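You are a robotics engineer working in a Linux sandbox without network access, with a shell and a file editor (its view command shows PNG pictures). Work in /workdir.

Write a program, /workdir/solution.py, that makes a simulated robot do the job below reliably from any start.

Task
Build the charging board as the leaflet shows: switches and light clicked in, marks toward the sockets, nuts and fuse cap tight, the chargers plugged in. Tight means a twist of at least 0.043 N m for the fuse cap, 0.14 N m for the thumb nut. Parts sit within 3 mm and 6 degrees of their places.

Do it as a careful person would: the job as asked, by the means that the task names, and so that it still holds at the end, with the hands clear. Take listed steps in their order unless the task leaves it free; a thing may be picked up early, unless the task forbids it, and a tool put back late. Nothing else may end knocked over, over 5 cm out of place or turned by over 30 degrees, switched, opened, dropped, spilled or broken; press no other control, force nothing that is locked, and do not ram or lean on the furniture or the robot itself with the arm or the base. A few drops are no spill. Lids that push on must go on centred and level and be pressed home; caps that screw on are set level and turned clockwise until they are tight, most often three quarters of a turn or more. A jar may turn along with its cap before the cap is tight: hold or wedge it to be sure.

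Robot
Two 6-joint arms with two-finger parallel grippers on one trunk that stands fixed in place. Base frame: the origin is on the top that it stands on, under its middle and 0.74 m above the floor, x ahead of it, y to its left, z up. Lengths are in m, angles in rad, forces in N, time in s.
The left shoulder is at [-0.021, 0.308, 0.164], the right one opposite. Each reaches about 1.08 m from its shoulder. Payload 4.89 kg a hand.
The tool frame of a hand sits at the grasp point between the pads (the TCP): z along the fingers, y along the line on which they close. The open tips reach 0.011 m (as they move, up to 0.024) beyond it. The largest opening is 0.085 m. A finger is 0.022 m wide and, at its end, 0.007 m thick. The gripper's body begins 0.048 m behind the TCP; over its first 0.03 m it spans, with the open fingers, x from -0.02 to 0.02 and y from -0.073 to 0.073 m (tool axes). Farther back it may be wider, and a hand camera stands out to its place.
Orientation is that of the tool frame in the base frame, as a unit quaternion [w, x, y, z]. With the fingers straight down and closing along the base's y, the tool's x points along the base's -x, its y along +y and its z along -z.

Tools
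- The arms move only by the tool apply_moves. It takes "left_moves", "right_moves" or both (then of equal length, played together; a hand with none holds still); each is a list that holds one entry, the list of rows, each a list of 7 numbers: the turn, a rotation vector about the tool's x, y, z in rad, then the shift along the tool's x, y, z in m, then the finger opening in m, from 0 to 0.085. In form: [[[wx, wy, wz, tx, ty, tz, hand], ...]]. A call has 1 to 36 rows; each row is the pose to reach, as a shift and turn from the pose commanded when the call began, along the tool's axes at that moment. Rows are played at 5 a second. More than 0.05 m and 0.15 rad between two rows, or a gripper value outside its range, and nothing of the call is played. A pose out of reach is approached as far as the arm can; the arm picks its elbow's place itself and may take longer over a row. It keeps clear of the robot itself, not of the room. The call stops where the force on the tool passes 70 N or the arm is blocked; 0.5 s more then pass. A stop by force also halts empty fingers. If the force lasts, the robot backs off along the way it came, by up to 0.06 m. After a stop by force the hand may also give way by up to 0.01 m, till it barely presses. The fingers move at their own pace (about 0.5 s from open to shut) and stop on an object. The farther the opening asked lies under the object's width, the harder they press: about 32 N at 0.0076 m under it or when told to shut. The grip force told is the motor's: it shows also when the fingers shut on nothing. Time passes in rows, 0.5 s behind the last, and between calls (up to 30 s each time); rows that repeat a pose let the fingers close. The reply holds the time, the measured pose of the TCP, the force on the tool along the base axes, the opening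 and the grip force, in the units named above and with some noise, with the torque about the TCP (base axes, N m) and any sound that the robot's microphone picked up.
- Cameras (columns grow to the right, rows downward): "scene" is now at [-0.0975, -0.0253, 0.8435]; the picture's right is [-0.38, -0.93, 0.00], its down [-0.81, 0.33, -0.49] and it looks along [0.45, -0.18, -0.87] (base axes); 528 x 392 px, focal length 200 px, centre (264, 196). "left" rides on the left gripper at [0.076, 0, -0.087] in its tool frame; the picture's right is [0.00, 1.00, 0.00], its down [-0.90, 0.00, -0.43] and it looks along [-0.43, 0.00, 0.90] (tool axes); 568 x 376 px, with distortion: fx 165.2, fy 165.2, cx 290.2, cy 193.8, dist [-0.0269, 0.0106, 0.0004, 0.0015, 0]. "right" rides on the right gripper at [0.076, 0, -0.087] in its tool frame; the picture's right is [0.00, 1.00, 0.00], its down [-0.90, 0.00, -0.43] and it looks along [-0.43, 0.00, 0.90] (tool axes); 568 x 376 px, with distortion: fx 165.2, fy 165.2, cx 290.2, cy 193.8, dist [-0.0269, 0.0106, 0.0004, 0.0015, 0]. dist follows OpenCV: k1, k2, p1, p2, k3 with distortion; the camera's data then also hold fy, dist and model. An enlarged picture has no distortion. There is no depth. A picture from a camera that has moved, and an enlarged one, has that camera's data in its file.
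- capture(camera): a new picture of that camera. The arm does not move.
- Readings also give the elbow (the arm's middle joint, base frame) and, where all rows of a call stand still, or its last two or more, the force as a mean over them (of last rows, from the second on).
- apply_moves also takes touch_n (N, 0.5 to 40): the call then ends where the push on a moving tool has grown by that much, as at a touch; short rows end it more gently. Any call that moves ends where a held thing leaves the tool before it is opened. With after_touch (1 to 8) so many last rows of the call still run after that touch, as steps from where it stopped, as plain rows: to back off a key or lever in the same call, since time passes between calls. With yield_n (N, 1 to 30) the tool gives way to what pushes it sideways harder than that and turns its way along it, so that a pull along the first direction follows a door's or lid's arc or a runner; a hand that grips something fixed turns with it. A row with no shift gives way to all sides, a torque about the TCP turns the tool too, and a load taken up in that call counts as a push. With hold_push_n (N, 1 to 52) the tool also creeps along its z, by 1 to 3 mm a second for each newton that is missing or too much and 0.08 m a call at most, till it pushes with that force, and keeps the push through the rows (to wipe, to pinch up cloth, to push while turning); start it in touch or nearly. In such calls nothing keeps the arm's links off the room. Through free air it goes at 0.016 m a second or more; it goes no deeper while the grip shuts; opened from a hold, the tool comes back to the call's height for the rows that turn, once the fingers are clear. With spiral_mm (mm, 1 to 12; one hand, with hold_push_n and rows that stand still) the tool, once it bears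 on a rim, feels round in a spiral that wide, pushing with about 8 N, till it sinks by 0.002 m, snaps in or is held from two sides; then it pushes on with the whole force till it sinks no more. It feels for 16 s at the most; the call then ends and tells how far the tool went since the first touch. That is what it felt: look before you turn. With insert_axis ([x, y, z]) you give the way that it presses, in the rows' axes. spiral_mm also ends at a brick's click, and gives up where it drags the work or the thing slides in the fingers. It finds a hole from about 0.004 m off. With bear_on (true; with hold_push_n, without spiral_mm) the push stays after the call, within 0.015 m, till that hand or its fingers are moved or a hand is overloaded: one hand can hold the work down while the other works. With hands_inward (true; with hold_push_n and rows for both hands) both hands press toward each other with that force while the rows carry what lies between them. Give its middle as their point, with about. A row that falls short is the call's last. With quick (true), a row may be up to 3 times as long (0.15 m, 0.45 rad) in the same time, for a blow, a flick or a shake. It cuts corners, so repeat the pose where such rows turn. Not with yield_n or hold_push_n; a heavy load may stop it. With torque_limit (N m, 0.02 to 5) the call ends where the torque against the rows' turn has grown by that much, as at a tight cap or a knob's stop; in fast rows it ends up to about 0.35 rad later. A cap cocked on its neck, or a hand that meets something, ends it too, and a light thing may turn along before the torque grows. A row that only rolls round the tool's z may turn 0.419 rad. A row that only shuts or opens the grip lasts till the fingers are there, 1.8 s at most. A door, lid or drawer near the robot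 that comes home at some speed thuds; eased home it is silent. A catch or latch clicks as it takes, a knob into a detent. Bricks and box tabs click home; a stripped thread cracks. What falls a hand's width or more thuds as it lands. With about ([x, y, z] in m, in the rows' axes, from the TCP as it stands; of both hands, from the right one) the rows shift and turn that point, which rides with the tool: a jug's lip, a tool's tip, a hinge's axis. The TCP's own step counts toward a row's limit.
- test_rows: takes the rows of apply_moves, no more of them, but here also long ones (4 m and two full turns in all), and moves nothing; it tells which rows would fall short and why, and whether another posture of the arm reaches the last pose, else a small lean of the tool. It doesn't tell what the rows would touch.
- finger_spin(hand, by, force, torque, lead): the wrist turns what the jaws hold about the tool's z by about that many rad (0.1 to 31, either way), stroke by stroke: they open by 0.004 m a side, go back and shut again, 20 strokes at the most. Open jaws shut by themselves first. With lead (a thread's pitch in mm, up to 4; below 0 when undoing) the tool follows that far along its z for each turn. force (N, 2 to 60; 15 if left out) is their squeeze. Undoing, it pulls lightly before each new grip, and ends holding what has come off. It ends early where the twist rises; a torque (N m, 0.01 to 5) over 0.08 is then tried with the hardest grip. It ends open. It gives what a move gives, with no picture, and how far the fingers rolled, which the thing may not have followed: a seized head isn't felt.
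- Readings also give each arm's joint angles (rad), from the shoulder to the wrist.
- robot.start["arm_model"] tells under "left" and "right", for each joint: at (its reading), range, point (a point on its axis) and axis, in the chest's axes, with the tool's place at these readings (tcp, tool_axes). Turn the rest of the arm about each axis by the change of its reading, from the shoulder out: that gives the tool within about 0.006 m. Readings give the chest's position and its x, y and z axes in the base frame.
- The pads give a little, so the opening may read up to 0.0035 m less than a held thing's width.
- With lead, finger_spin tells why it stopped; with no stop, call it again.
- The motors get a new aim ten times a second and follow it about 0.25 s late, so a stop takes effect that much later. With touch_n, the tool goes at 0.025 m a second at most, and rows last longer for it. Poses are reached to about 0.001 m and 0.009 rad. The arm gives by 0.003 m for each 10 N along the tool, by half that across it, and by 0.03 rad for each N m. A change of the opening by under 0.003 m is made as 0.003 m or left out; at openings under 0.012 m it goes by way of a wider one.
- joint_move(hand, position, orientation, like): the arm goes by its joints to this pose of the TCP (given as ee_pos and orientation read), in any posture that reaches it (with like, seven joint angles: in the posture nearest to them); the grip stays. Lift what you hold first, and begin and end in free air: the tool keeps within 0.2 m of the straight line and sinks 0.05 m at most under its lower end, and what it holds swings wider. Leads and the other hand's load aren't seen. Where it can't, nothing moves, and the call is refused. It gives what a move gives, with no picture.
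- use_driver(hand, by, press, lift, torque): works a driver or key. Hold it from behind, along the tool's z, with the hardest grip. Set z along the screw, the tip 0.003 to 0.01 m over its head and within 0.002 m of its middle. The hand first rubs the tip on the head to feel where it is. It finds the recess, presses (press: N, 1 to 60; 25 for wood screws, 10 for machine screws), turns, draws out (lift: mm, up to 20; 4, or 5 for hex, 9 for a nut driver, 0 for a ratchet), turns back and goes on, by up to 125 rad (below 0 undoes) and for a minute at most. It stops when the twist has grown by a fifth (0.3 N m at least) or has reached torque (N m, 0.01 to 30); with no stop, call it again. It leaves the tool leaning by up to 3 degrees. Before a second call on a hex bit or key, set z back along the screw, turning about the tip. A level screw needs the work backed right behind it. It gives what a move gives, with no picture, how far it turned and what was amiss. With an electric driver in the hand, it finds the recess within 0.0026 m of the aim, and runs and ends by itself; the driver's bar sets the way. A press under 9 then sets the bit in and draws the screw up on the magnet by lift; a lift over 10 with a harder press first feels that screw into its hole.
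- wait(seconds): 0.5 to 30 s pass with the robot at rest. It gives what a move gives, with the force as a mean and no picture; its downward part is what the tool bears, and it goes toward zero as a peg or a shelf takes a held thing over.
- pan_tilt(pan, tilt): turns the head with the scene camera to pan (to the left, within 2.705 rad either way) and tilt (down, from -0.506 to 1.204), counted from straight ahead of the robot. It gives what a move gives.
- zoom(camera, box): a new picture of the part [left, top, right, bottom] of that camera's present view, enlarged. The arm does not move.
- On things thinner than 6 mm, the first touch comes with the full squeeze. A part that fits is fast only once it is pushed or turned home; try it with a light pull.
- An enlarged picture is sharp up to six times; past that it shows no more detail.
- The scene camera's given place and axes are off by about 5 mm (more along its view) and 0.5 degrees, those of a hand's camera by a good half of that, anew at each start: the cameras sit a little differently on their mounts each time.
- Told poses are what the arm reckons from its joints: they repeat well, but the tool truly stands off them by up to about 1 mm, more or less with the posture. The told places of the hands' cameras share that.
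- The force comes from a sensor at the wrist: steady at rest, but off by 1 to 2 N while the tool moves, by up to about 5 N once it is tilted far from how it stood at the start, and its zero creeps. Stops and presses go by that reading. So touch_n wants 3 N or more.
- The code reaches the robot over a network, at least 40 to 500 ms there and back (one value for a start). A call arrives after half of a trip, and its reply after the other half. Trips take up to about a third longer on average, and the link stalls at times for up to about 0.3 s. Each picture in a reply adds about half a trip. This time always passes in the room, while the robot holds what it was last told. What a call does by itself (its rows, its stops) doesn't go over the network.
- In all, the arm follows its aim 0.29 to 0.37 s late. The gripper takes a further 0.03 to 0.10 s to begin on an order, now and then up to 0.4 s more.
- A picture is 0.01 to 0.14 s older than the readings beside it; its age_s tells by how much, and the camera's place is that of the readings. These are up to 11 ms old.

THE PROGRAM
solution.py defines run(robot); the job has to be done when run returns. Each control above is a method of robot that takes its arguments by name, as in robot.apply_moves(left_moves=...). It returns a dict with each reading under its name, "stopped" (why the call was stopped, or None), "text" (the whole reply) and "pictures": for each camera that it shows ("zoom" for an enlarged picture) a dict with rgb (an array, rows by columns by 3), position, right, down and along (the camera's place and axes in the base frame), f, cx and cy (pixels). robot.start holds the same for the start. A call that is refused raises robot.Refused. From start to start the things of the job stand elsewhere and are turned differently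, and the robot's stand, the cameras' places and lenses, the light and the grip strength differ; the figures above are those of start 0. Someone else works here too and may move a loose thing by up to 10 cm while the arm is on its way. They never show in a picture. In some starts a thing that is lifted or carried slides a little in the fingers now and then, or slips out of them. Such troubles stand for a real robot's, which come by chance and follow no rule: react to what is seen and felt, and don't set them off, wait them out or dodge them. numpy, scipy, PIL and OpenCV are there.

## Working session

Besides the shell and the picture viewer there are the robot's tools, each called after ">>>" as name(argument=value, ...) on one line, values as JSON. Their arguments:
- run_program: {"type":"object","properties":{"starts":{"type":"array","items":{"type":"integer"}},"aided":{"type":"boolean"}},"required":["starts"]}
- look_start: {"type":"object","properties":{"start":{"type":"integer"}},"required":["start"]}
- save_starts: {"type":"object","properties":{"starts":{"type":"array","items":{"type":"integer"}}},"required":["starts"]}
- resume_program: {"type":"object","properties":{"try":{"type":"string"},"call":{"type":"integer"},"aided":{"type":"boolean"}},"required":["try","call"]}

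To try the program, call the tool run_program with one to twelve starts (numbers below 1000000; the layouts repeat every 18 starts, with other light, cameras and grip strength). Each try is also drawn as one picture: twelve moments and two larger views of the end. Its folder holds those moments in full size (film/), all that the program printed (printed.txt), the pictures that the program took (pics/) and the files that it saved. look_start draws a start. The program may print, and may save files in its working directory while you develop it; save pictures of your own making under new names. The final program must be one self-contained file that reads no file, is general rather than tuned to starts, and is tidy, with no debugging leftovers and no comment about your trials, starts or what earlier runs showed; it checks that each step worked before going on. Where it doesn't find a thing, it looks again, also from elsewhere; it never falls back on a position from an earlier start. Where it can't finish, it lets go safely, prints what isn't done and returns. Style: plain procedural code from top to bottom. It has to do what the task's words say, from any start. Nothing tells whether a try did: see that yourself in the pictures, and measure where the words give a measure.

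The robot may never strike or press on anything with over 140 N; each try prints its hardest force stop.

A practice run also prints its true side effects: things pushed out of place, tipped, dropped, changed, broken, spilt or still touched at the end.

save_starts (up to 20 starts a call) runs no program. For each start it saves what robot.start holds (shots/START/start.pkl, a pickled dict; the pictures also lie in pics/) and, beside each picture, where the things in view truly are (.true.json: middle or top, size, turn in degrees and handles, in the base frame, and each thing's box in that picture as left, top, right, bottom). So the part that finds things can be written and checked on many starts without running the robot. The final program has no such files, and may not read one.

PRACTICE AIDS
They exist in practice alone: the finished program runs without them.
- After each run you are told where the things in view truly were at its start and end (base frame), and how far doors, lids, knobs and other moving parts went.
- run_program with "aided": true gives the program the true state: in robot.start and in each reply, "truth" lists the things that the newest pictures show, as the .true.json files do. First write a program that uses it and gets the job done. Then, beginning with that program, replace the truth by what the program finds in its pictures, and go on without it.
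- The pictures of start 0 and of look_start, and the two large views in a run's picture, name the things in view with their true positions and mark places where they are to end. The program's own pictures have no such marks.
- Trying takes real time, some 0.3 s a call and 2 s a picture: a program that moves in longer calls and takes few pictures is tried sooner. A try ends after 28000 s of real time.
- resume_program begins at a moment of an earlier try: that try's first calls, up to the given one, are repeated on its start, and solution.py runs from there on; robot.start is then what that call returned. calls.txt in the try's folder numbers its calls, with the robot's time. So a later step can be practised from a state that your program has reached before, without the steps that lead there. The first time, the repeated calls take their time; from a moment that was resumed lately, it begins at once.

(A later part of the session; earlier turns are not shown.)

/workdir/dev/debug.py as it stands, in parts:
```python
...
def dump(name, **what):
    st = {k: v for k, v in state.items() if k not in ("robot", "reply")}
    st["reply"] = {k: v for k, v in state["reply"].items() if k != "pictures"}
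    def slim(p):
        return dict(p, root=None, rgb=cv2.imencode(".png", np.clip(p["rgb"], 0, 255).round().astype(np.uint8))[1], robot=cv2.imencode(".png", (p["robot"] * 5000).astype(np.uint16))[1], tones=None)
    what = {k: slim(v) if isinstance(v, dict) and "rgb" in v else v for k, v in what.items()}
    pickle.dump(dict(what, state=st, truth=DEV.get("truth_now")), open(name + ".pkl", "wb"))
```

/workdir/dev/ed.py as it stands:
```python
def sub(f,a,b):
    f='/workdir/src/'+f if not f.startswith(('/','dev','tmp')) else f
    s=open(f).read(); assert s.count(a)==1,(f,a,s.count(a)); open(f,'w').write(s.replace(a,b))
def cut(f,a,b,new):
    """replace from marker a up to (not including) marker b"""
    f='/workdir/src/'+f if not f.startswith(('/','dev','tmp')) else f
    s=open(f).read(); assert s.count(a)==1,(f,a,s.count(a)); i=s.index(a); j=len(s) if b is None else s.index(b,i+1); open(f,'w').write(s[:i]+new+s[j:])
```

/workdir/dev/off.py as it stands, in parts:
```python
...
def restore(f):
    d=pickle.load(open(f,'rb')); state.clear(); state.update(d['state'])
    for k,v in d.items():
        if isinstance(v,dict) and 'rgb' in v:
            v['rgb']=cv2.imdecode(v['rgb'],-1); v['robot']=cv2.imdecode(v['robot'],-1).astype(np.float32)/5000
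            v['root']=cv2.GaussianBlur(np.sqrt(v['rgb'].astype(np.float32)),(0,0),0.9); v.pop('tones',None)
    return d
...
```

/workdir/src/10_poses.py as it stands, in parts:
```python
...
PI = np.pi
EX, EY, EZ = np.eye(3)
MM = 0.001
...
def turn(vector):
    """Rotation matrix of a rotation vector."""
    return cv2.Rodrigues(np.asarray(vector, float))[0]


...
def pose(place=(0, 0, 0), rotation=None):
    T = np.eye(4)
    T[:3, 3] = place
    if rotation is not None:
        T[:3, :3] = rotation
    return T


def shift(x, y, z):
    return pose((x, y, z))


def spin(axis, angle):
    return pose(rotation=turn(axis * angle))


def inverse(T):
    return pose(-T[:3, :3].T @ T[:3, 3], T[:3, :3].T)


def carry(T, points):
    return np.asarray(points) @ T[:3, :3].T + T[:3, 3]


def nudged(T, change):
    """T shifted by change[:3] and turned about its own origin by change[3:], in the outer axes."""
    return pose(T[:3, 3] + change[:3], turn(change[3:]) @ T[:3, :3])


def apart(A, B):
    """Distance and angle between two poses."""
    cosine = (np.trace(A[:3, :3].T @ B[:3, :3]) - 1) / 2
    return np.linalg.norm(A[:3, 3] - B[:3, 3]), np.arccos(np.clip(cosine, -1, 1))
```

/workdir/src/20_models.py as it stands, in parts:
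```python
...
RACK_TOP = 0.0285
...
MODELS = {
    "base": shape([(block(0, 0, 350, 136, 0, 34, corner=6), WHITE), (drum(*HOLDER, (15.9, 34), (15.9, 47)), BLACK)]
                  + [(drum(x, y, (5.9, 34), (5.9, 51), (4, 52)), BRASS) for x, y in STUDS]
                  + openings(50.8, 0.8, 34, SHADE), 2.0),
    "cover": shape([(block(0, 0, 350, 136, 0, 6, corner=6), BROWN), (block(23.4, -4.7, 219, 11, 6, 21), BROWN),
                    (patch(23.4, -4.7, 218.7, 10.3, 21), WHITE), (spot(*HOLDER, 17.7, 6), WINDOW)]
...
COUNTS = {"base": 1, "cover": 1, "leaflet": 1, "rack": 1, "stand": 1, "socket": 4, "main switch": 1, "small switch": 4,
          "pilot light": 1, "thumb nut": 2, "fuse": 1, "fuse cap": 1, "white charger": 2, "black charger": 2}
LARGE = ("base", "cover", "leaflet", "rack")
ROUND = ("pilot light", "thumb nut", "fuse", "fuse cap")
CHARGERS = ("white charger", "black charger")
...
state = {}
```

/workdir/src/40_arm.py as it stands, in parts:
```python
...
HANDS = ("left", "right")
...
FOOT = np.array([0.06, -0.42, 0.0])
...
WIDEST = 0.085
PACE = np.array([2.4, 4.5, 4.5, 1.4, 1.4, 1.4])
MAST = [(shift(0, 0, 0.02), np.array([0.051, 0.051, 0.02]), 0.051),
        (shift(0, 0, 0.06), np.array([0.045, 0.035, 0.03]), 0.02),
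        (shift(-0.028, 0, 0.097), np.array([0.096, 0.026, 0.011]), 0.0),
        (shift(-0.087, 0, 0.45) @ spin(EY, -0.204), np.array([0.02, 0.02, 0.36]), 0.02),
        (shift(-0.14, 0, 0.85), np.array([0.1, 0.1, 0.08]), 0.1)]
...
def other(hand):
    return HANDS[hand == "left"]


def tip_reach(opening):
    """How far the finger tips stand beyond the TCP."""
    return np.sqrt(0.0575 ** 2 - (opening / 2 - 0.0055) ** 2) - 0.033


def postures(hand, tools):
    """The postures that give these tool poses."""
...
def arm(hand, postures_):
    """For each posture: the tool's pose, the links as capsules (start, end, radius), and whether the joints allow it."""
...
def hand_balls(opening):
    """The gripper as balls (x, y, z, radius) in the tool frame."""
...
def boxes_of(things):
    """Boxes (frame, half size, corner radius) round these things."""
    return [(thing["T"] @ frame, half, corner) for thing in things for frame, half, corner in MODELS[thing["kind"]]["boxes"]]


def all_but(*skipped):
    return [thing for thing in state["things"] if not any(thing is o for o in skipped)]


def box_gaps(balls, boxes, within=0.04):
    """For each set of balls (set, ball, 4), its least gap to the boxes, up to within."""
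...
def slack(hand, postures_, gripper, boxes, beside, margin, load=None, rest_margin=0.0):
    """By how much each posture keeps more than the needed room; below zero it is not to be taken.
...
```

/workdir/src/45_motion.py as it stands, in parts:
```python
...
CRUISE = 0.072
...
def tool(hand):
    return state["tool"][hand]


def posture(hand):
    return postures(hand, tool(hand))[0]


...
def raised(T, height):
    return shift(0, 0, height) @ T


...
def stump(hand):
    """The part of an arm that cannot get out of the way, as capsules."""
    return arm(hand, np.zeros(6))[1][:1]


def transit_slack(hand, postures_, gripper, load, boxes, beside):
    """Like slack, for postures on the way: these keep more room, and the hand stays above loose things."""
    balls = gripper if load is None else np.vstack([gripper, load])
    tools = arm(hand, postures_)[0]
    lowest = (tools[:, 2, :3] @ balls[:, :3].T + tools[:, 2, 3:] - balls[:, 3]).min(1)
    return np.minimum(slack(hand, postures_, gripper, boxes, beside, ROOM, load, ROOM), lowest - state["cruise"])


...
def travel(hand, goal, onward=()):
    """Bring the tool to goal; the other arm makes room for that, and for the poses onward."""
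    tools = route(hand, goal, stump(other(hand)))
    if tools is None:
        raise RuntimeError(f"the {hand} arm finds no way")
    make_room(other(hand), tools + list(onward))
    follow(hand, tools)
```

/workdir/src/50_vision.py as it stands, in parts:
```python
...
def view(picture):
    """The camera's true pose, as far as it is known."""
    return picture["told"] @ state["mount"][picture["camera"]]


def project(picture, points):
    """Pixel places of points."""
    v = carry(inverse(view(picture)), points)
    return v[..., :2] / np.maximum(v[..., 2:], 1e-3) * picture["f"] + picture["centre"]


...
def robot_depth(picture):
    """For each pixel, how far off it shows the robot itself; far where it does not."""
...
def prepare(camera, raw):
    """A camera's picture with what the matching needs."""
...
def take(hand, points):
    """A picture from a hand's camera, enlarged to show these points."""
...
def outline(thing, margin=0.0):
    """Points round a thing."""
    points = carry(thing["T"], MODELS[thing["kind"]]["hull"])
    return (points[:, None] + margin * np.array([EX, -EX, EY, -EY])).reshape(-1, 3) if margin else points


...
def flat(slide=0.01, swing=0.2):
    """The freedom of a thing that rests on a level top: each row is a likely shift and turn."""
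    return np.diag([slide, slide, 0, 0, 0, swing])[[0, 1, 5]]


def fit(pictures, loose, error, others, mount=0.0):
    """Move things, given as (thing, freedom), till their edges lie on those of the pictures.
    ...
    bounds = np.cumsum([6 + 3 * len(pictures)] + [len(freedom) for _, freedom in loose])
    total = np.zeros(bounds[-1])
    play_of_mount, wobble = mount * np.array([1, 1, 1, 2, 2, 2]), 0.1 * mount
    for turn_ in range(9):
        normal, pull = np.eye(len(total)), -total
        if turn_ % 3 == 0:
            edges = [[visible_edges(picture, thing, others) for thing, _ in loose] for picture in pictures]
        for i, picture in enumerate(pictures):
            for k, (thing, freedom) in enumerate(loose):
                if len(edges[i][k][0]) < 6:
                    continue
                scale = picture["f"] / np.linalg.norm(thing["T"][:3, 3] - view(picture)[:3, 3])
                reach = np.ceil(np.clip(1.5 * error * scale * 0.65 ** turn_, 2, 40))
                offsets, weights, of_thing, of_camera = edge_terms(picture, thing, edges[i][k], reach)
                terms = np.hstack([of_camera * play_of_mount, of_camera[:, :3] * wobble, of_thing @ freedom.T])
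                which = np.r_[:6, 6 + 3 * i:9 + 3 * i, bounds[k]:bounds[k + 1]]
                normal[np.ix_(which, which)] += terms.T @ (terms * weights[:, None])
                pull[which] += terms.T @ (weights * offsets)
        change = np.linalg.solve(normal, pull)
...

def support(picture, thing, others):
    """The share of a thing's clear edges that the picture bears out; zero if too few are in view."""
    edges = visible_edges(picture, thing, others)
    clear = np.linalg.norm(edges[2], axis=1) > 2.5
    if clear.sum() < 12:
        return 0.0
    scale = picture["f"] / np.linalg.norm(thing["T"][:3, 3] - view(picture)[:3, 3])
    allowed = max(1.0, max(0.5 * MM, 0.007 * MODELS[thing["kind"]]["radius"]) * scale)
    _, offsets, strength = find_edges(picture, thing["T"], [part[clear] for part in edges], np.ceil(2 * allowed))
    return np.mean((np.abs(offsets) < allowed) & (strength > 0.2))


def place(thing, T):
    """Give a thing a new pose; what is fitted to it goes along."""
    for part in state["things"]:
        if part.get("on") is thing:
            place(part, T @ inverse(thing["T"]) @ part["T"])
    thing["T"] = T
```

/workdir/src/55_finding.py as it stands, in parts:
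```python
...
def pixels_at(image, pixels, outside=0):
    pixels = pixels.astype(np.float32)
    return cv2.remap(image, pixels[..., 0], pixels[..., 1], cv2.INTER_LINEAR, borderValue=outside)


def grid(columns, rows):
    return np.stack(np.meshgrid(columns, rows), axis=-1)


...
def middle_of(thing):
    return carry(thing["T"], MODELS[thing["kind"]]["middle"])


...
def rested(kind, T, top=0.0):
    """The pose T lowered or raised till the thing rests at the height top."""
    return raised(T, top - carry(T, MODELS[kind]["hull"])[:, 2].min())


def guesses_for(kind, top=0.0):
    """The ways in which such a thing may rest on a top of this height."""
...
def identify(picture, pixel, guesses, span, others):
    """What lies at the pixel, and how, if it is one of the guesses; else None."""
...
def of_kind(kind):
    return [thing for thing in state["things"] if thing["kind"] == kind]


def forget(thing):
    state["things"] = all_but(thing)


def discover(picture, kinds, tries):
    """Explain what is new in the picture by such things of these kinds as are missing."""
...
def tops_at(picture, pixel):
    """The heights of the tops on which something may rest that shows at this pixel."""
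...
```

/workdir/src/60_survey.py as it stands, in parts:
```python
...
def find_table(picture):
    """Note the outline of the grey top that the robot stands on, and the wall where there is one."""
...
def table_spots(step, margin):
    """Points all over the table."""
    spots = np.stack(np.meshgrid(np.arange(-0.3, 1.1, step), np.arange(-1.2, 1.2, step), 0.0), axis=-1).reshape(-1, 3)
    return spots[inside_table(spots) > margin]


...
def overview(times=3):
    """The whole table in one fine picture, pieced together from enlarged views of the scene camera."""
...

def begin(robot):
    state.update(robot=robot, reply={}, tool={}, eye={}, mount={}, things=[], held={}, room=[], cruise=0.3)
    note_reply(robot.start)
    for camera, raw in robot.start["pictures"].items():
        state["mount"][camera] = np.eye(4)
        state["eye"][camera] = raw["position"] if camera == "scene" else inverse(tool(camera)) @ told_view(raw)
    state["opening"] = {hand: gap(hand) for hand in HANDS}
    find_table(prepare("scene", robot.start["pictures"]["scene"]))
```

View /workdir/tmp/a.png

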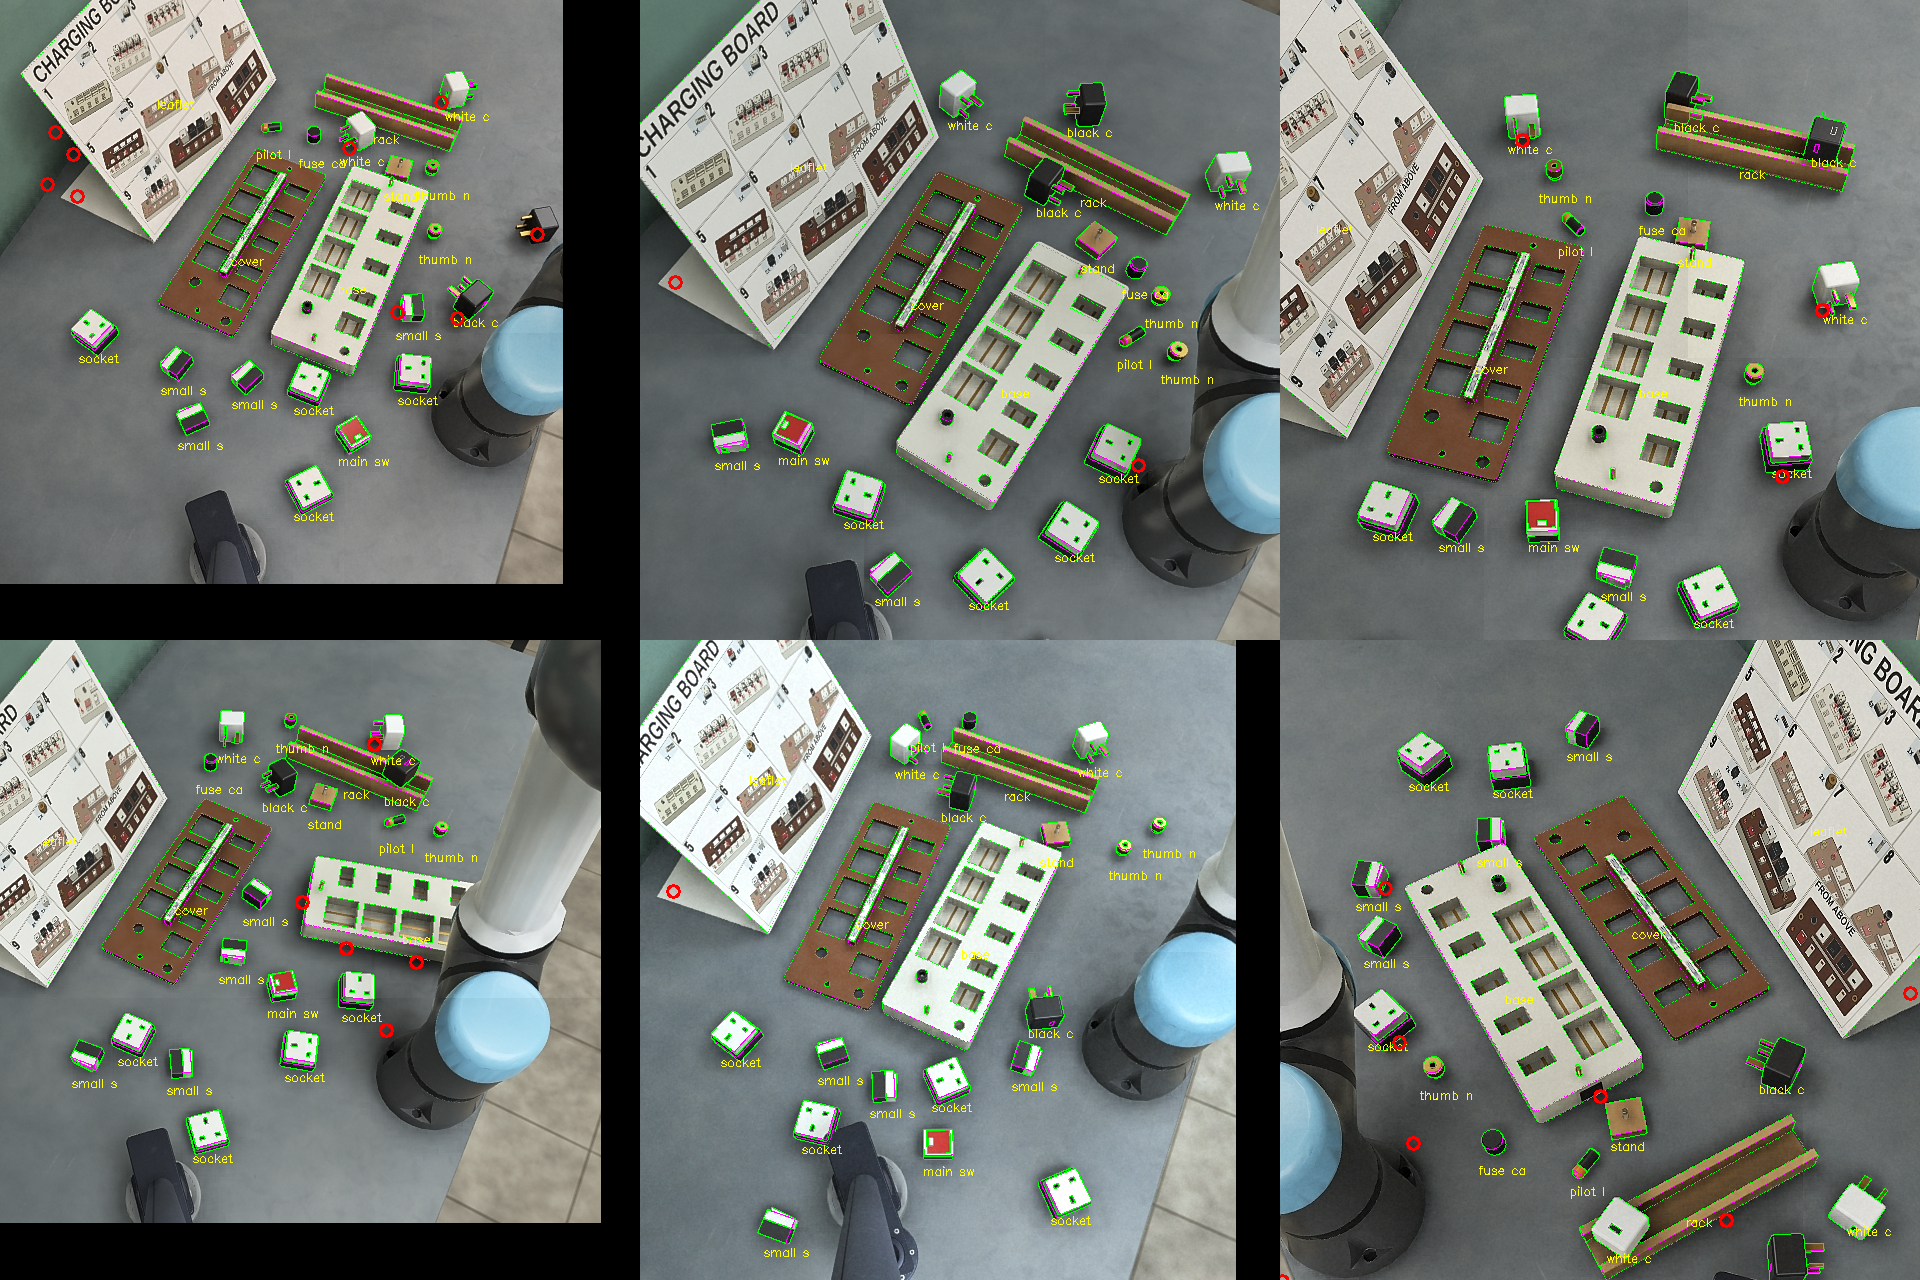

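```bash
cd /workdir; python - <<'EOF'
exec(open('dev/ed.py').read())
sub('50_vision.py','''        for k, (thing, freedom) in enumerate(loose):
            place(thing, nudged(thing["T"], change[bounds[k]:bounds[k + 1]] @ freedom))
''','''        poses = [nudged(thing["T"], change[bounds[k]:bounds[k + 1]] @ freedom) for k, (thing, freedom) in enumerate(loose)]
        for (thing, _), T in zip(loose, poses):
            place(thing, T)
''')
sub('50_vision.py','''            place(part, T @ inverse(thing["T"]) @ part["T"])
    thing["T"] = T
''','''            place(part, T @ inverse(thing["T"]) @ part["T"])
    thing["T"] = T
    for hand, held in state["held"].items():
        if held is thing:
            thing["grip"] = inverse(tool(hand)) @ T
''')
sub('60_survey.py','''def begin(robot):
    state.update(robot=robot, reply={}, tool={}, eye={}, mount={}, things=[], held={}, room=[], cruise=0.3)
''','''def update_from(picture):
    """Bring the list of things up to date with a wide picture."""
    for thing in list(state["things"]):
        if "on" not in thing and "grip" not in thing and thing["kind"] not in ("leaflet", "fuse"):
            trial = dict(thing)
            fit([picture], [(trial, flat())], 0.003, all_but(thing))
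            if in_view(picture, thing) > 0.5 and support(picture, trial, all_but(thing)) < 0.5:
                forget(thing)
    for kind in LARGE:
        picture.pop("tones", None)
        discover(picture, [kind], 3)
    picture.pop("tones", None)
    discover(picture, [kind for kind in COUNTS if kind not in LARGE + ("fuse",)], 14)
    for stand in of_kind("stand")[:not of_kind("fuse")]:
        state["things"].append({"kind": "fuse", "T": raised(stand["T"], 0.004), "on": stand})


def survey():
    """Look over the whole table with the scene camera."""
    state["overview"] = overview()
    update_from(state["overview"])
    state["cruise"] = CRUISE if of_kind("leaflet") else 0.3


def begin(robot):
    state.update(robot=robot, reply={}, tool={}, eye={}, mount={}, things=[], held={}, room=[], cruise=0.3, adjusted=[])
''')
sub('50_vision.py','''def support(picture, thing, others):''','''def in_view(picture, thing):
    """The share of a thing that the picture shows."""
    points = outline(thing)
    depth = pixels_at(picture["robot"], project(picture, points)[None])[0]
    return np.mean(depth > np.linalg.norm(points - view(picture)[:3, 3], axis=1))


def support(picture, thing, others):''')
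sub('20_models.py','LARGE = ("base", "cover", "leaflet", "rack")','LARGE = ("leaflet", "cover", "base", "rack")')
sub('55_finding.py','''    state["things"] = all_but(thing)''','''    state["things"] = [o for o in all_but(thing) if o.get("on") is not thing]''')
EOF
cat > src/65_looking.py <<'EOF'


# ---------------------------------------------------------------- looking closely

DOWN = spin(EY, PI)


def board():
    """The top piece of the board: the cover once it is on, the base till then."""
    return ([cover for cover in of_kind("cover") if "on" in cover] + of_kind("base"))[0]


def viewpoints(hand, point, distance, leans):
    """Tool poses that point at a place from this distance, and their postures."""
    turns = np.arange(12) * PI / 6
    tools = np.array([pose(point) @ spin(EZ, a) @ spin(EY, lean) @ DOWN @ spin(EZ, b) @ shift(0, 0, -distance)
                      for lean in leans for a in turns for b in (turns[::3] if lean else [0])])
    gaps = transit_slack(hand, postures(hand, tools), hand_balls(WIDEST), None, boxes_of(state["things"]), stump(other(hand)))
    return tools[gaps > 0.002], postures(hand, tools[gaps > 0.002])


def effort(a, b):
    """About how many seconds an arm needs between postures."""
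    return np.linalg.norm((a - b) * PACE, axis=-1)


def adjust_camera(hand):
    """Find how a hand's camera truly sits on its mount, from several views of the board."""
    top, pictures, taken = board(), [], []
    for x, lean in ((-0.12, 0.0), (0.12, 0.45), (0.0, 0.45), (-0.12, 0.45)):
        tools, stances = viewpoints(hand, carry(top["T"], (x, 0, 0.02)), 0.16, (lean, 0.6))
        if len(tools):
            novelty = [min([apart(T, before)[1] for before in taken] + [1.6]) for T in tools]
            taken.append(tools[np.argmin(effort(stances, posture(hand)) - 3 * np.array(novelty) - 3 * (-tools[:, 2, 2] > 0.85))])
            travel(hand, taken[-1])
            pictures.append(take(hand, outline(top, 0.02)))
    found = pictures and identify(pictures[0], project(pictures[0], middle_of(top)), [dict(top, odds=1)], 0.03, all_but(top))
    if not found:
        raise RuntimeError("the board is not where it was seen")
    change = found["T"] @ inverse(top["T"])
    first = not state["adjusted"]
    for thing in [thing for thing in state["things"] if "on" not in thing] if first else []:
        place(thing, change @ thing["T"])
    before = top["T"]
    fit(pictures, [(top, flat())], 0.006, state["things"], mount=0.003)
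    state["adjusted"].append(hand)
    if first:
        adjust_scene(top["T"] @ inverse(before), change)


def adjust_scene(last, first):
    """Set the scene camera right, and all that it showed, now that the base's true place is known."""
    picture, base = state["overview"], board()
    state["mount"]["scene"] = inverse(picture["told"]) @ last @ first @ view(picture)
    rest = [thing for thing in all_but(base) if "on" not in thing]
    for thing in rest:
        place(thing, last @ thing["T"])
    fit([picture], [(base, flat(0, 0))] + [(thing, flat()) for thing in rest if thing["kind"] != "leaflet"], 0.003, state["things"], mount=0.003)


def inspect(hand, thing):
    """Look at a loose thing from where the hand is, and note how it truly lies; tells whether it is there."""
    picture = take(hand, outline(thing, 0.04))
    others = [o for o in all_but(thing) if o.get("on") is not thing]
    for neighbour in others:
        if "on" not in neighbour and neighbour["kind"] != "leaflet" and in_view(picture, neighbour) > 0.4:
            trial = dict(neighbour)
            fit([picture], [(trial, flat(0.003, 0.03))], 0.003, all_but(neighbour))
            if support(picture, trial, all_but(neighbour)) > 0.75:
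                place(neighbour, trial["T"])
    pixel = project(picture, middle_of(thing))
    guesses = [guess for top in tops_at(picture, pixel) for guess in guesses_for(thing["kind"], top)]
    found = identify(picture, pixel, guesses + [dict(thing, odds=1)], 0.02, others)
    if found:
        place(thing, found["T"])
    return bool(found)
EOF
cat > src/70_planning.py <<'EOF'


# ---------------------------------------------------------------- choosing grips
# A move tells the hand, the grip (the thing's pose in the tool frame), the width pinched, the opening before that,
# the tool's pose for picking, and the pose (relative to the carrier, if any) in which the thing is to end.

# What the fingers pinch to shift a thing (mm): its widths along x and y, and from where to where along its z.
BODY = {"socket": (50, 50, 1, 18), "main switch": (34, 38, 1, 29), "small switch": (22, 38, 1, 29),
        "pilot light": (13.7, 13.7, 1, 31), "thumb nut": (21.6, 21.6, 6, 16), "fuse": (5.5, 5.5, 0, 25),
        "fuse cap": (23.6, 23.6, 1, 17), "white charger": (42, 44, 4, 30), "black charger": (42, 44, 4, 30)}
# What they pinch to fit it: the widths along x and y, and the heights that the finger tips may have.
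HEAD = {"socket": (44.1, 44.1, (21,)), "main switch": (34, 38, (21,)), "small switch": (22, 38, (21,)),
        "pilot light": (0, 13.7, (22,)), "cover": (0, 11, (9,)), "thumb nut": (0, 21.6, (10.5,)), "fuse": (0, 5.5, (17,)),
        "fuse cap": (0, 23.6, (7,)), "white charger": (42, 44, (12, 18)), "black charger": (42, 44, (12, 18))}
FINGER_ROOM = 0.002


def grip_on(across, toward, tip, width):
    """The grip whose fingers close along across, point toward, and end at tip, all in the thing's frame."""
    return inverse(pose(tip - toward * tip_reach(width), np.column_stack([np.cross(across, toward), across, toward])))


def same_poses(kind, T):
    """The poses in which a thing cannot be told from how it is; a round one that lies gets a level y axis."""
    if kind not in ROUND:
        return [T]
    if abs(T[2, 2]) > 0.7:
        return [T @ spin(EZ, k * PI / 6) for k in range(12)]
    return [T @ spin(EZ, np.arctan2(T[2, 1], T[2, 0]))]


def hand_room(hand, tools, opening, boxes):
    """The slack of the hand at each of these poses, and on its way straight down to them."""
    tools, gaps = np.array(tools), np.ones(len(tools))
    for height in (0, 0.04, 0.09):
        left = gaps > 0
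        stances = postures(hand, raised(tools[left], height))
        gaps[left] = np.minimum(gaps[left], slack(hand, stances, hand_balls(opening), boxes, stump(other(hand)), FINGER_ROOM))
    return gaps


def discomfort(gaps):
    """What it costs to have only so much slack."""
    return 1000 * np.maximum(0.003 - gaps, 0)


def picks(thing, hand, grip, width, T):
    """The ways in which a hand can take a thing with this grip."""
    tools = np.array([start @ inverse(grip) for start in T])
    boxes = boxes_of(state["things"] if "real" not in thing else all_but(thing["real"]))
    for play_, penalty in ((0.016, 0), (0.009, 2)):
        gaps = hand_room(hand, tools, width + play_, boxes)
        if gaps.max() > 0:
            return [{"hand": hand, "grip": grip, "width": width, "opening": width + play_, "pick": pick,
                     "cost": penalty + discomfort(room) + 0.7 * effort(posture(hand), stance)}
                    for pick, stance, room in zip(tools, postures(hand, tools), gaps) if room > 0]
    return []


def seatings(kind, carrier, seat):
    """The hands, grips and seats with which such a thing can be fitted from above."""
    *widths, tips = HEAD[kind]
    seats = np.array(same_poses(kind, seat))
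    results = []
    for hand in HANDS:
        for across, width in zip((EX, EY, -EX, -EY), MM * np.array(widths * 2)):
            for tip in tips if width and (kind not in ROUND or across[1] > 0) else ():
                grip = grip_on(across, -EZ, tip * MM * EZ, width)
                tools = raised(carrier["T"] @ seats @ inverse(grip), 0.008 if kind in ("socket", "main switch", "small switch", "pilot light") else 0)
                gaps = hand_room(hand, tools, width + 0.007, boxes_of([o for o in state["things"] if o["kind"] != kind or "on" in o]))
                if gaps.max() > 0:
                    results.append((hand, grip, width, seats[gaps > 0], postures(hand, tools[gaps > 0]), discomfort(gaps[gaps > 0])))
                    break
    return results


def final_move(thing, carrier, ways):
    """The best move that takes a thing from where it stands to its seat, or None."""
    moves = []
    for hand, grip, width, seats, stances, costs in ways if thing["T"][2, 2] > 0.95 else ():
        for move in picks(thing, hand, grip, width, same_poses(thing["kind"], thing["T"])):
            total = costs + effort(stances, postures(hand, move["pick"])) + 0.5 * np.abs(stances[:, 5])
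            moves.append(dict(move, final=True, carrier=carrier, target=seats[total.argmin()], cost=move["cost"] + total.min()))
    return min(moves, key=lambda move: move["cost"], default=None)


def pinch_point(kind, across, toward, ups):
    """Where the finger tips best end on a thing that rests with each of ups upward, and the share of it that they cover."""
    wide_x, wide_y, low, high = np.array(BODY[kind]) * MM
    side, half = np.cross(across, EZ), 0.0 if kind in ROUND else (wide_y if across[0] else wide_x) / 2 - 0.002
    face = grid(np.linspace(-half, half, 9), np.linspace(low, high, 15)).reshape(-1, 2) @ [side, EZ]
    tips = grid(np.arange(-0.025, 0.0251, MM), np.arange(low - 0.01, high + 0.01, MM)).reshape(-1, 2) @ [side, EZ]
    edge = np.cross(across, toward)
    for up in ups:
        floor = (MODELS[kind]["points"][0] @ up).min()
        tips = tips[tips @ up - 0.011 * abs(edge @ up) > floor + FINGER_ROOM + 0.0006]
    if not len(tips):
        return None, 0.0
    offsets = face - tips[:, None]
    covered = (np.abs(offsets @ edge) < 0.0105) & (offsets @ toward < -0.0005) & (offsets @ toward > -0.026)
    merit = covered.mean(1) - 5 * np.linalg.norm(covered @ face / np.maximum(covered.sum(1), 1)[:, None] - face.mean(0), axis=1)
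    return tips[merit.argmax()], covered[merit.argmax()].mean()


def resting_places(thing, rest):
    """Free places where a thing can be set down, turned as rest is: the carrier, if any, and the poses relative to it."""
    kind, real = thing["kind"], thing.get("real", thing)
    turned = np.array([spin(EZ, k * PI / 8) @ rest for k in range(16)])
    if kind in CHARGERS and rest[2, 2] > 0.9:
        pins = np.vstack(MODELS[kind]["points"][2:]) @ turned[:, 1, :3].T
        turned[:, 1, 3] = -(pins.max(0) + pins.min(0)) / 2
        carrier, spots = of_kind("rack")[0], np.array([(x, 0, RACK_TOP) for x in np.arange(-0.1, 0.101, 0.02)])
        world, needed = carry(carrier["T"], spots), 0.008
    else:
        turned = np.array([rested(kind, T) for T in turned])
        carrier, spots, needed = None, table_spots(0.04, 0.07), 0.025
        world = spots
    balls = np.column_stack([world + 0.015 * EZ, np.full(len(world), MODELS[kind]["radius"] * 0.85)])
    free = box_gaps(balls[:, None], boxes_of(all_but(real, carrier)) + MAST) > needed
    return carrier, np.array([pose(spot_) @ T for spot_ in spots[free] for T in turned]).reshape(-1, 4, 4)


def shifting_moves(thing, goal, upright):
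    """Moves that set a thing down elsewhere, if so asked only upright, the best first."""
    kind, starts = thing["kind"], same_poses(thing["kind"], thing["T"])
    up, real = starts[0][2, :3], thing.get("real", thing)
    moves = []
    for across, width in zip((EX, EY, -EX, -EY), MM * np.array(BODY[kind][:2] * 2)):
        if abs(across @ up) > 0.3 or (len(starts) > 1 and across[1] <= 0):
            continue
        for then in (EZ,) if upright else (EZ, np.cross(across, EZ), np.cross(EZ, across)):
            if then @ up < -0.5:
                continue
            rest = pose(rotation=np.array([np.cross(across, then), across, then]))
            carrier, targets = resting_places(thing, rest)
            frame = carrier["T"] if carrier else np.eye(4)
            middle = -(up + then) / np.linalg.norm(up + then)
            for lean in (0, 0.5, -0.5, 0.8, -0.8) if then @ up > 0.5 else (0, 0.13, -0.13, 0.26, -0.26):
                toward = turn(across * lean) @ middle
                toward -= across * (across @ toward)
                tip, cover = pinch_point(kind, across, toward, (up, then))
                if cover < 0.15 or not len(targets):
                    continue
                grip = grip_on(across, toward, tip, width)
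                for hand in HANDS:
                    for move in sorted(picks(thing, hand, grip, width, starts), key=lambda move: move["cost"])[:1]:
                        tools = frame @ targets @ inverse(grip)
                        stances = postures(hand, tools)
                        to_foot = np.hypot(tools[:, 0, 3] - FOOT[0], np.abs(tools[:, 1, 3]) + FOOT[1])
                        costs = (move["cost"] + effort(stances, postures(hand, move["pick"])) + 2 * abs(lean) - 2 * cover
                                 + 5 * np.linalg.norm(tools[:, :2, 3] - goal[:2, 3], axis=1) + 60 * np.maximum(0.26 - to_foot, 0))
                        order = np.argsort(costs)
                        order = order[arm(hand, stances[order])[2]]
                        order = order[np.unique(np.geomspace(10, len(order) + 9, 150).astype(int) - 10)] if len(order) else order
                        gaps = hand_room(hand, tools[order], width + 0.012, boxes_of(all_but(real)))
                        moves += [dict(move, final=False, carrier=carrier, target=targets[k], cost=costs[k] + discomfort(room))
                                  for k, room in zip(order, gaps) if room > 0]
    return sorted(moves, key=lambda move: move["cost"])


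def end_pose(move):
    return move["carrier"]["T"] @ move["target"] if move["carrier"] else move["target"]


def plan(thing, carrier, seat):
    """The first move of the shortest way to bring a thing to its seat on the carrier, or None."""
    def search(thing_, stops):
        if not stops:
            return final_move(thing_, carrier, ways)
        moves = shifting_moves(thing_, carrier["T"] @ seat, stops == 1)
        for k in np.unique(np.geomspace(1, len(moves), 30 if stops == 1 else 6).astype(int) - 1) if moves else ():
            if search({"kind": thing["kind"], "T": end_pose(moves[k]), "real": thing}, stops - 1):
                return moves[k]
        return None

    ways = seatings(thing["kind"], carrier, seat)
    for stops in range(3 if thing["kind"] in BODY else 1) if ways else ():
        move = search(thing, stops)
        if move:
            return move
    return None
EOF
cat > tmp/t4.py <<'EOF'
# cache detections for planner tests
exec(open('/workdir/dev/off.py').read())
for f in sys.argv[1:]:
    d=restore(f); p=d["picture"]; p["robot"]=robot_depth(p)
    if not isinstance(state['table'],tuple):
        raw=dict(rgb=cv2.resize(p['rgb'],None,fx=1/3,fy=1/3,interpolation=cv2.INTER_AREA),f=p['f']/3,cx=(p['centre'][0]+.5)/3,cy=(p['centre'][1]+.5)/3,position=p['told'][:3,3],right=p['told'][:3,0],down=p['told'][:3,1],along=p['told'][:3,2]); find_table(prepare('scene',raw))
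    update_from(p); state['cruise']=CRUISE
    pickle.dump({'state':state},open('tmp/s%s.pkl'%f.split('_start')[1].split('/')[0],'wb'))
EOF
cat > tmp/t5.py <<'EOF'
exec(open('/workdir/dev/off.py').read())
SE={'socket':(0,33,10),'main switch':(-112,-37,10),'small switch':(0,-37,10),'pilot light':(-157,-45,10),'cover':(0,0,34),'thumb nut':(159,-4,40),'fuse':(-115,33,30),'fuse cap':(-115,33,41),'white charger':(-60,33,40),'black charger':(0,33,40)}
for f in sys.argv[1:]:
    restore(f); base=of_kind('base')[0]; print(f)
    for kind in SE:
        for th in of_kind(kind):
            t=time.time(); m=plan(th,base,pose(np.array(SE[kind])*MM))
            print('  %-14s'%kind,th['T'][:3,3].round(2),'up',th['T'][2,:3].round().astype(int),'%.1fs'%(time.time()-t), m and (m['hand'],'FINAL' if m['final'] else end_pose(m)[:3,3].round(2).tolist(),'tilt %.0f'%np.degrees(np.arccos(-m['pick'][2,2].clip(-1,1))),'up then %.0f'%end_pose(m)[2,2],'w %.0f o %.0f'%(m['width']*1e3,m['opening']*1e3),'cost %.1f'%m['cost']))
        if kind!='cover' and kind!='fuse':
            for th in of_kind(kind): forget(th)
EOF
export OMP_NUM_THREADS=1; (python tmp/t4.py runs/010_start{0,5,7}/overview.pkl & python tmp/t4.py runs/010_start{8,9,11}/overview.pkl; wait); python tmp/t5.py tmp/s0.pkl tmp/s9.pkl
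```

```text
tmp/s0.pkl
  socket         [ 0.05 -0.14 -0.  ] up [0 0 1] 0.1s ('left', 'FINAL', 'tilt 0', 'up then 1', 'w 44 o 60', 'cost 6.0')
  socket         [ 0.2 -0.2 -0. ] up [0 0 1] 0.1s ('left', 'FINAL', 'tilt 0', 'up then 1', 'w 44 o 60', 'cost 2.7')
  socket         [ 0.15 -0.35  0.  ] up [0 0 1] 0.6s ('left', [0.3, -0.56, 0.0], 'tilt 29', 'up then 1', 'w 50 o 66', 'cost 5.5')
  socket         [0.4  0.07 0.  ] up [0 0 1] 0.1s ('left', 'FINAL', 'tilt 0', 'up then 1', 'w 44 o 60', 'cost 4.1')
  main switch    [ 0.1  -0.22  0.  ] up [0 0 1] 0.1s ('left', 'FINAL', 'tilt 0', 'up then 1', 'w 34 o 50', 'cost 6.5')
  small switch   [ 0.23 -0.12  0.01] up [1 0 0] 1.0s ('left', [0.22, -0.16, 0.0], 'tilt 45', 'up then 1', 'w 38 o 54', 'cost 5.1')
  small switch   [ 0.29 -0.04  0.01] up [1 0 0] 0.9s ('left', [0.18, -0.2, 0.0], 'tilt 45', 'up then 1', 'w 38 o 54', 'cost 5.5')
  small switch   [ 0.19 -0.02  0.01] up [1 0 0] 1.0s ('left', [0.18, -0.2, 0.0], 'tilt 45', 'up then 1', 'w 38 o 54', 'cost 5.2')
  small switch   [ 0.25 -0.41  0.01] up [1 0 0] 0.4s ('left', [0.1, -0.12, 0.0], 'tilt 30', 'up then 1', 'w 38 o 54', 'cost 9.5')
  pilot light    [ 0.68 -0.35  0.01] up [-1  0  0] 2.4s ('right', [0.22, -0.04, 0.01], 'tilt 0', 'up then 0', 'w 14 o 30', 'cost 6.7')
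  cover          [ 0.48 -0.21  0.  ] up [0 0 1] 0.0s ('left', 'FINAL', 'tilt 0', 'up then 1', 'w 11 o 27', 'cost 4.3')
  thumb nut      [ 0.37 -0.5   0.  ] up [0 0 1] 0.0s ('right', 'FINAL', 'tilt 0', 'up then 1', 'w 22 o 38', 'cost 4.6')
  thumb nut      [ 0.49 -0.56 -0.  ] up [0 0 1] 0.0s ('right', 'FINAL', 'tilt 0', 'up then 1', 'w 22 o 38', 'cost 4.4')
  fuse           [ 0.51 -0.5   0.  ] up [0 0 1] 0.0s None
  fuse cap       [ 0.63 -0.4   0.02] up [ 0  0 -1] 2.0s ('left', [0.26, -0.12, 0.01], 'tilt 45', 'up then 0', 'w 24 o 40', 'cost 6.8')
  white charger  [ 0.62 -0.69  0.02] up [1 0 0] 0.4s ('right', [0.66, -0.51, 0.03], 'tilt 45', 'up then 1', 'w 44 o 60', 'cost 7.7')
  white charger  [ 0.6  -0.45  0.02] up [1 0 0] 0.3s ('right', [0.56, -0.61, 0.03], 'tilt 30', 'up then 1', 'w 44 o 60', 'cost 7.7')
  black charger  [ 0.24 -0.48  0.02] up [1 0 0] 1.4s ('right', [0.42, -0.72, 0.02], 'tilt 29', 'up then 0', 'w 44 o 60', 'cost 7.7')
tmp/s9.pkl
  socket         [ 0.28  0.48 -0.  ] up [0 0 1] 0.1s ('left', 'FINAL', 'tilt 0', 'up then 1', 'w 44 o 60', 'cost 5.8')
  socket         [ 0.67  0.58 -0.  ] up [0 0 1] 0.1s ('left', 'FINAL', 'tilt 0', 'up then 1', 'w 44 o 60', 'cost 4.9')
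  socket         [ 0.69  0.46 -0.  ] up [0 0 1] 0.1s ('left', 'FINAL', 'tilt 0', 'up then 1', 'w 44 o 60', 'cost 6.8')
  small switch   [0.39 0.51 0.01] up [1 0 0] 0.7s ('left', [0.38, 0.64, 0.0], 'tilt 45', 'up then 1', 'w 38 o 54', 'cost 5.7')
  small switch   [0.78 0.37 0.01] up [1 0 0] 0.6s ('left', [0.54, 0.52, 0.0], 'tilt 45', 'up then 1', 'w 38 o 54', 'cost 6.4')
  small switch   [0.57 0.46 0.01] up [-1  0  0] 1.2s ('left', [0.58, 0.48, 0.01], 'tilt 0', 'up then 0', 'w 38 o 54', 'cost 5.4')
  small switch   [0.47 0.59 0.01] up [1 0 0] 1.5s ('left', [0.46, 0.56, 0.01], 'tilt 0', 'up then 0', 'w 38 o 54', 'cost 2.7')
  pilot light    [0.19 0.19 0.01] up [-1  0  0] 0.3s ('right', [0.34, 0.56, 0.0], 'tilt 38', 'up then 1', 'w 14 o 30', 'cost 9.1')
  cover          [0.52 0.22 0.  ] up [0 0 1] 0.0s ('right', 'FINAL', 'tilt 0', 'up then 1', 'w 11 o 27', 'cost 4.3')
  thumb nut      [0.24 0.4  0.  ] up [0 0 1] 0.0s ('right', 'FINAL', 'tilt 0', 'up then 1', 'w 22 o 38', 'cost 3.0')
  thumb nut      [0.03 0.11 0.  ] up [0 0 1] 0.0s ('left', 'FINAL', 'tilt 0', 'up then 1', 'w 22 o 38', 'cost 8.2')
  fuse           [0.24 0.17 0.  ] up [0 0 1] 0.0s None
  fuse cap       [0.17 0.3  0.02] up [ 0  0 -1] 1.3s ('right', [0.34, 0.48, 0.01], 'tilt 45', 'up then 0', 'w 24 o 40', 'cost 7.0')
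  white charger  [ 0.21 -0.11  0.02] up [1 0 0] 0.5s ('right', [0.16, 0.08, 0.03], 'tilt 38', 'up then 1', 'w 44 o 60', 'cost 7.0')
  white charger  [0.1  0.13 0.03] up [0 0 1] 0.1s ('right', 'FINAL', 'tilt 0', 'up then 1', 'w 44 o 60', 'cost 3.5')
  black charger  [0.34 0.03 0.02] up [1 0 0] 0.7s ('right', [0.24, -0.01, 0.03], 'tilt 45', 'up then 1', 'w 44 o 60', 'cost 5.7')
  black charger  [ 0.13 -0.06  0.02] up [1 0 0] 1.8s ('right', [0.18, -0.08, 0.02], 'tilt 0', 'up then 0', 'w 44 o 60', 'cost 4.1')
```

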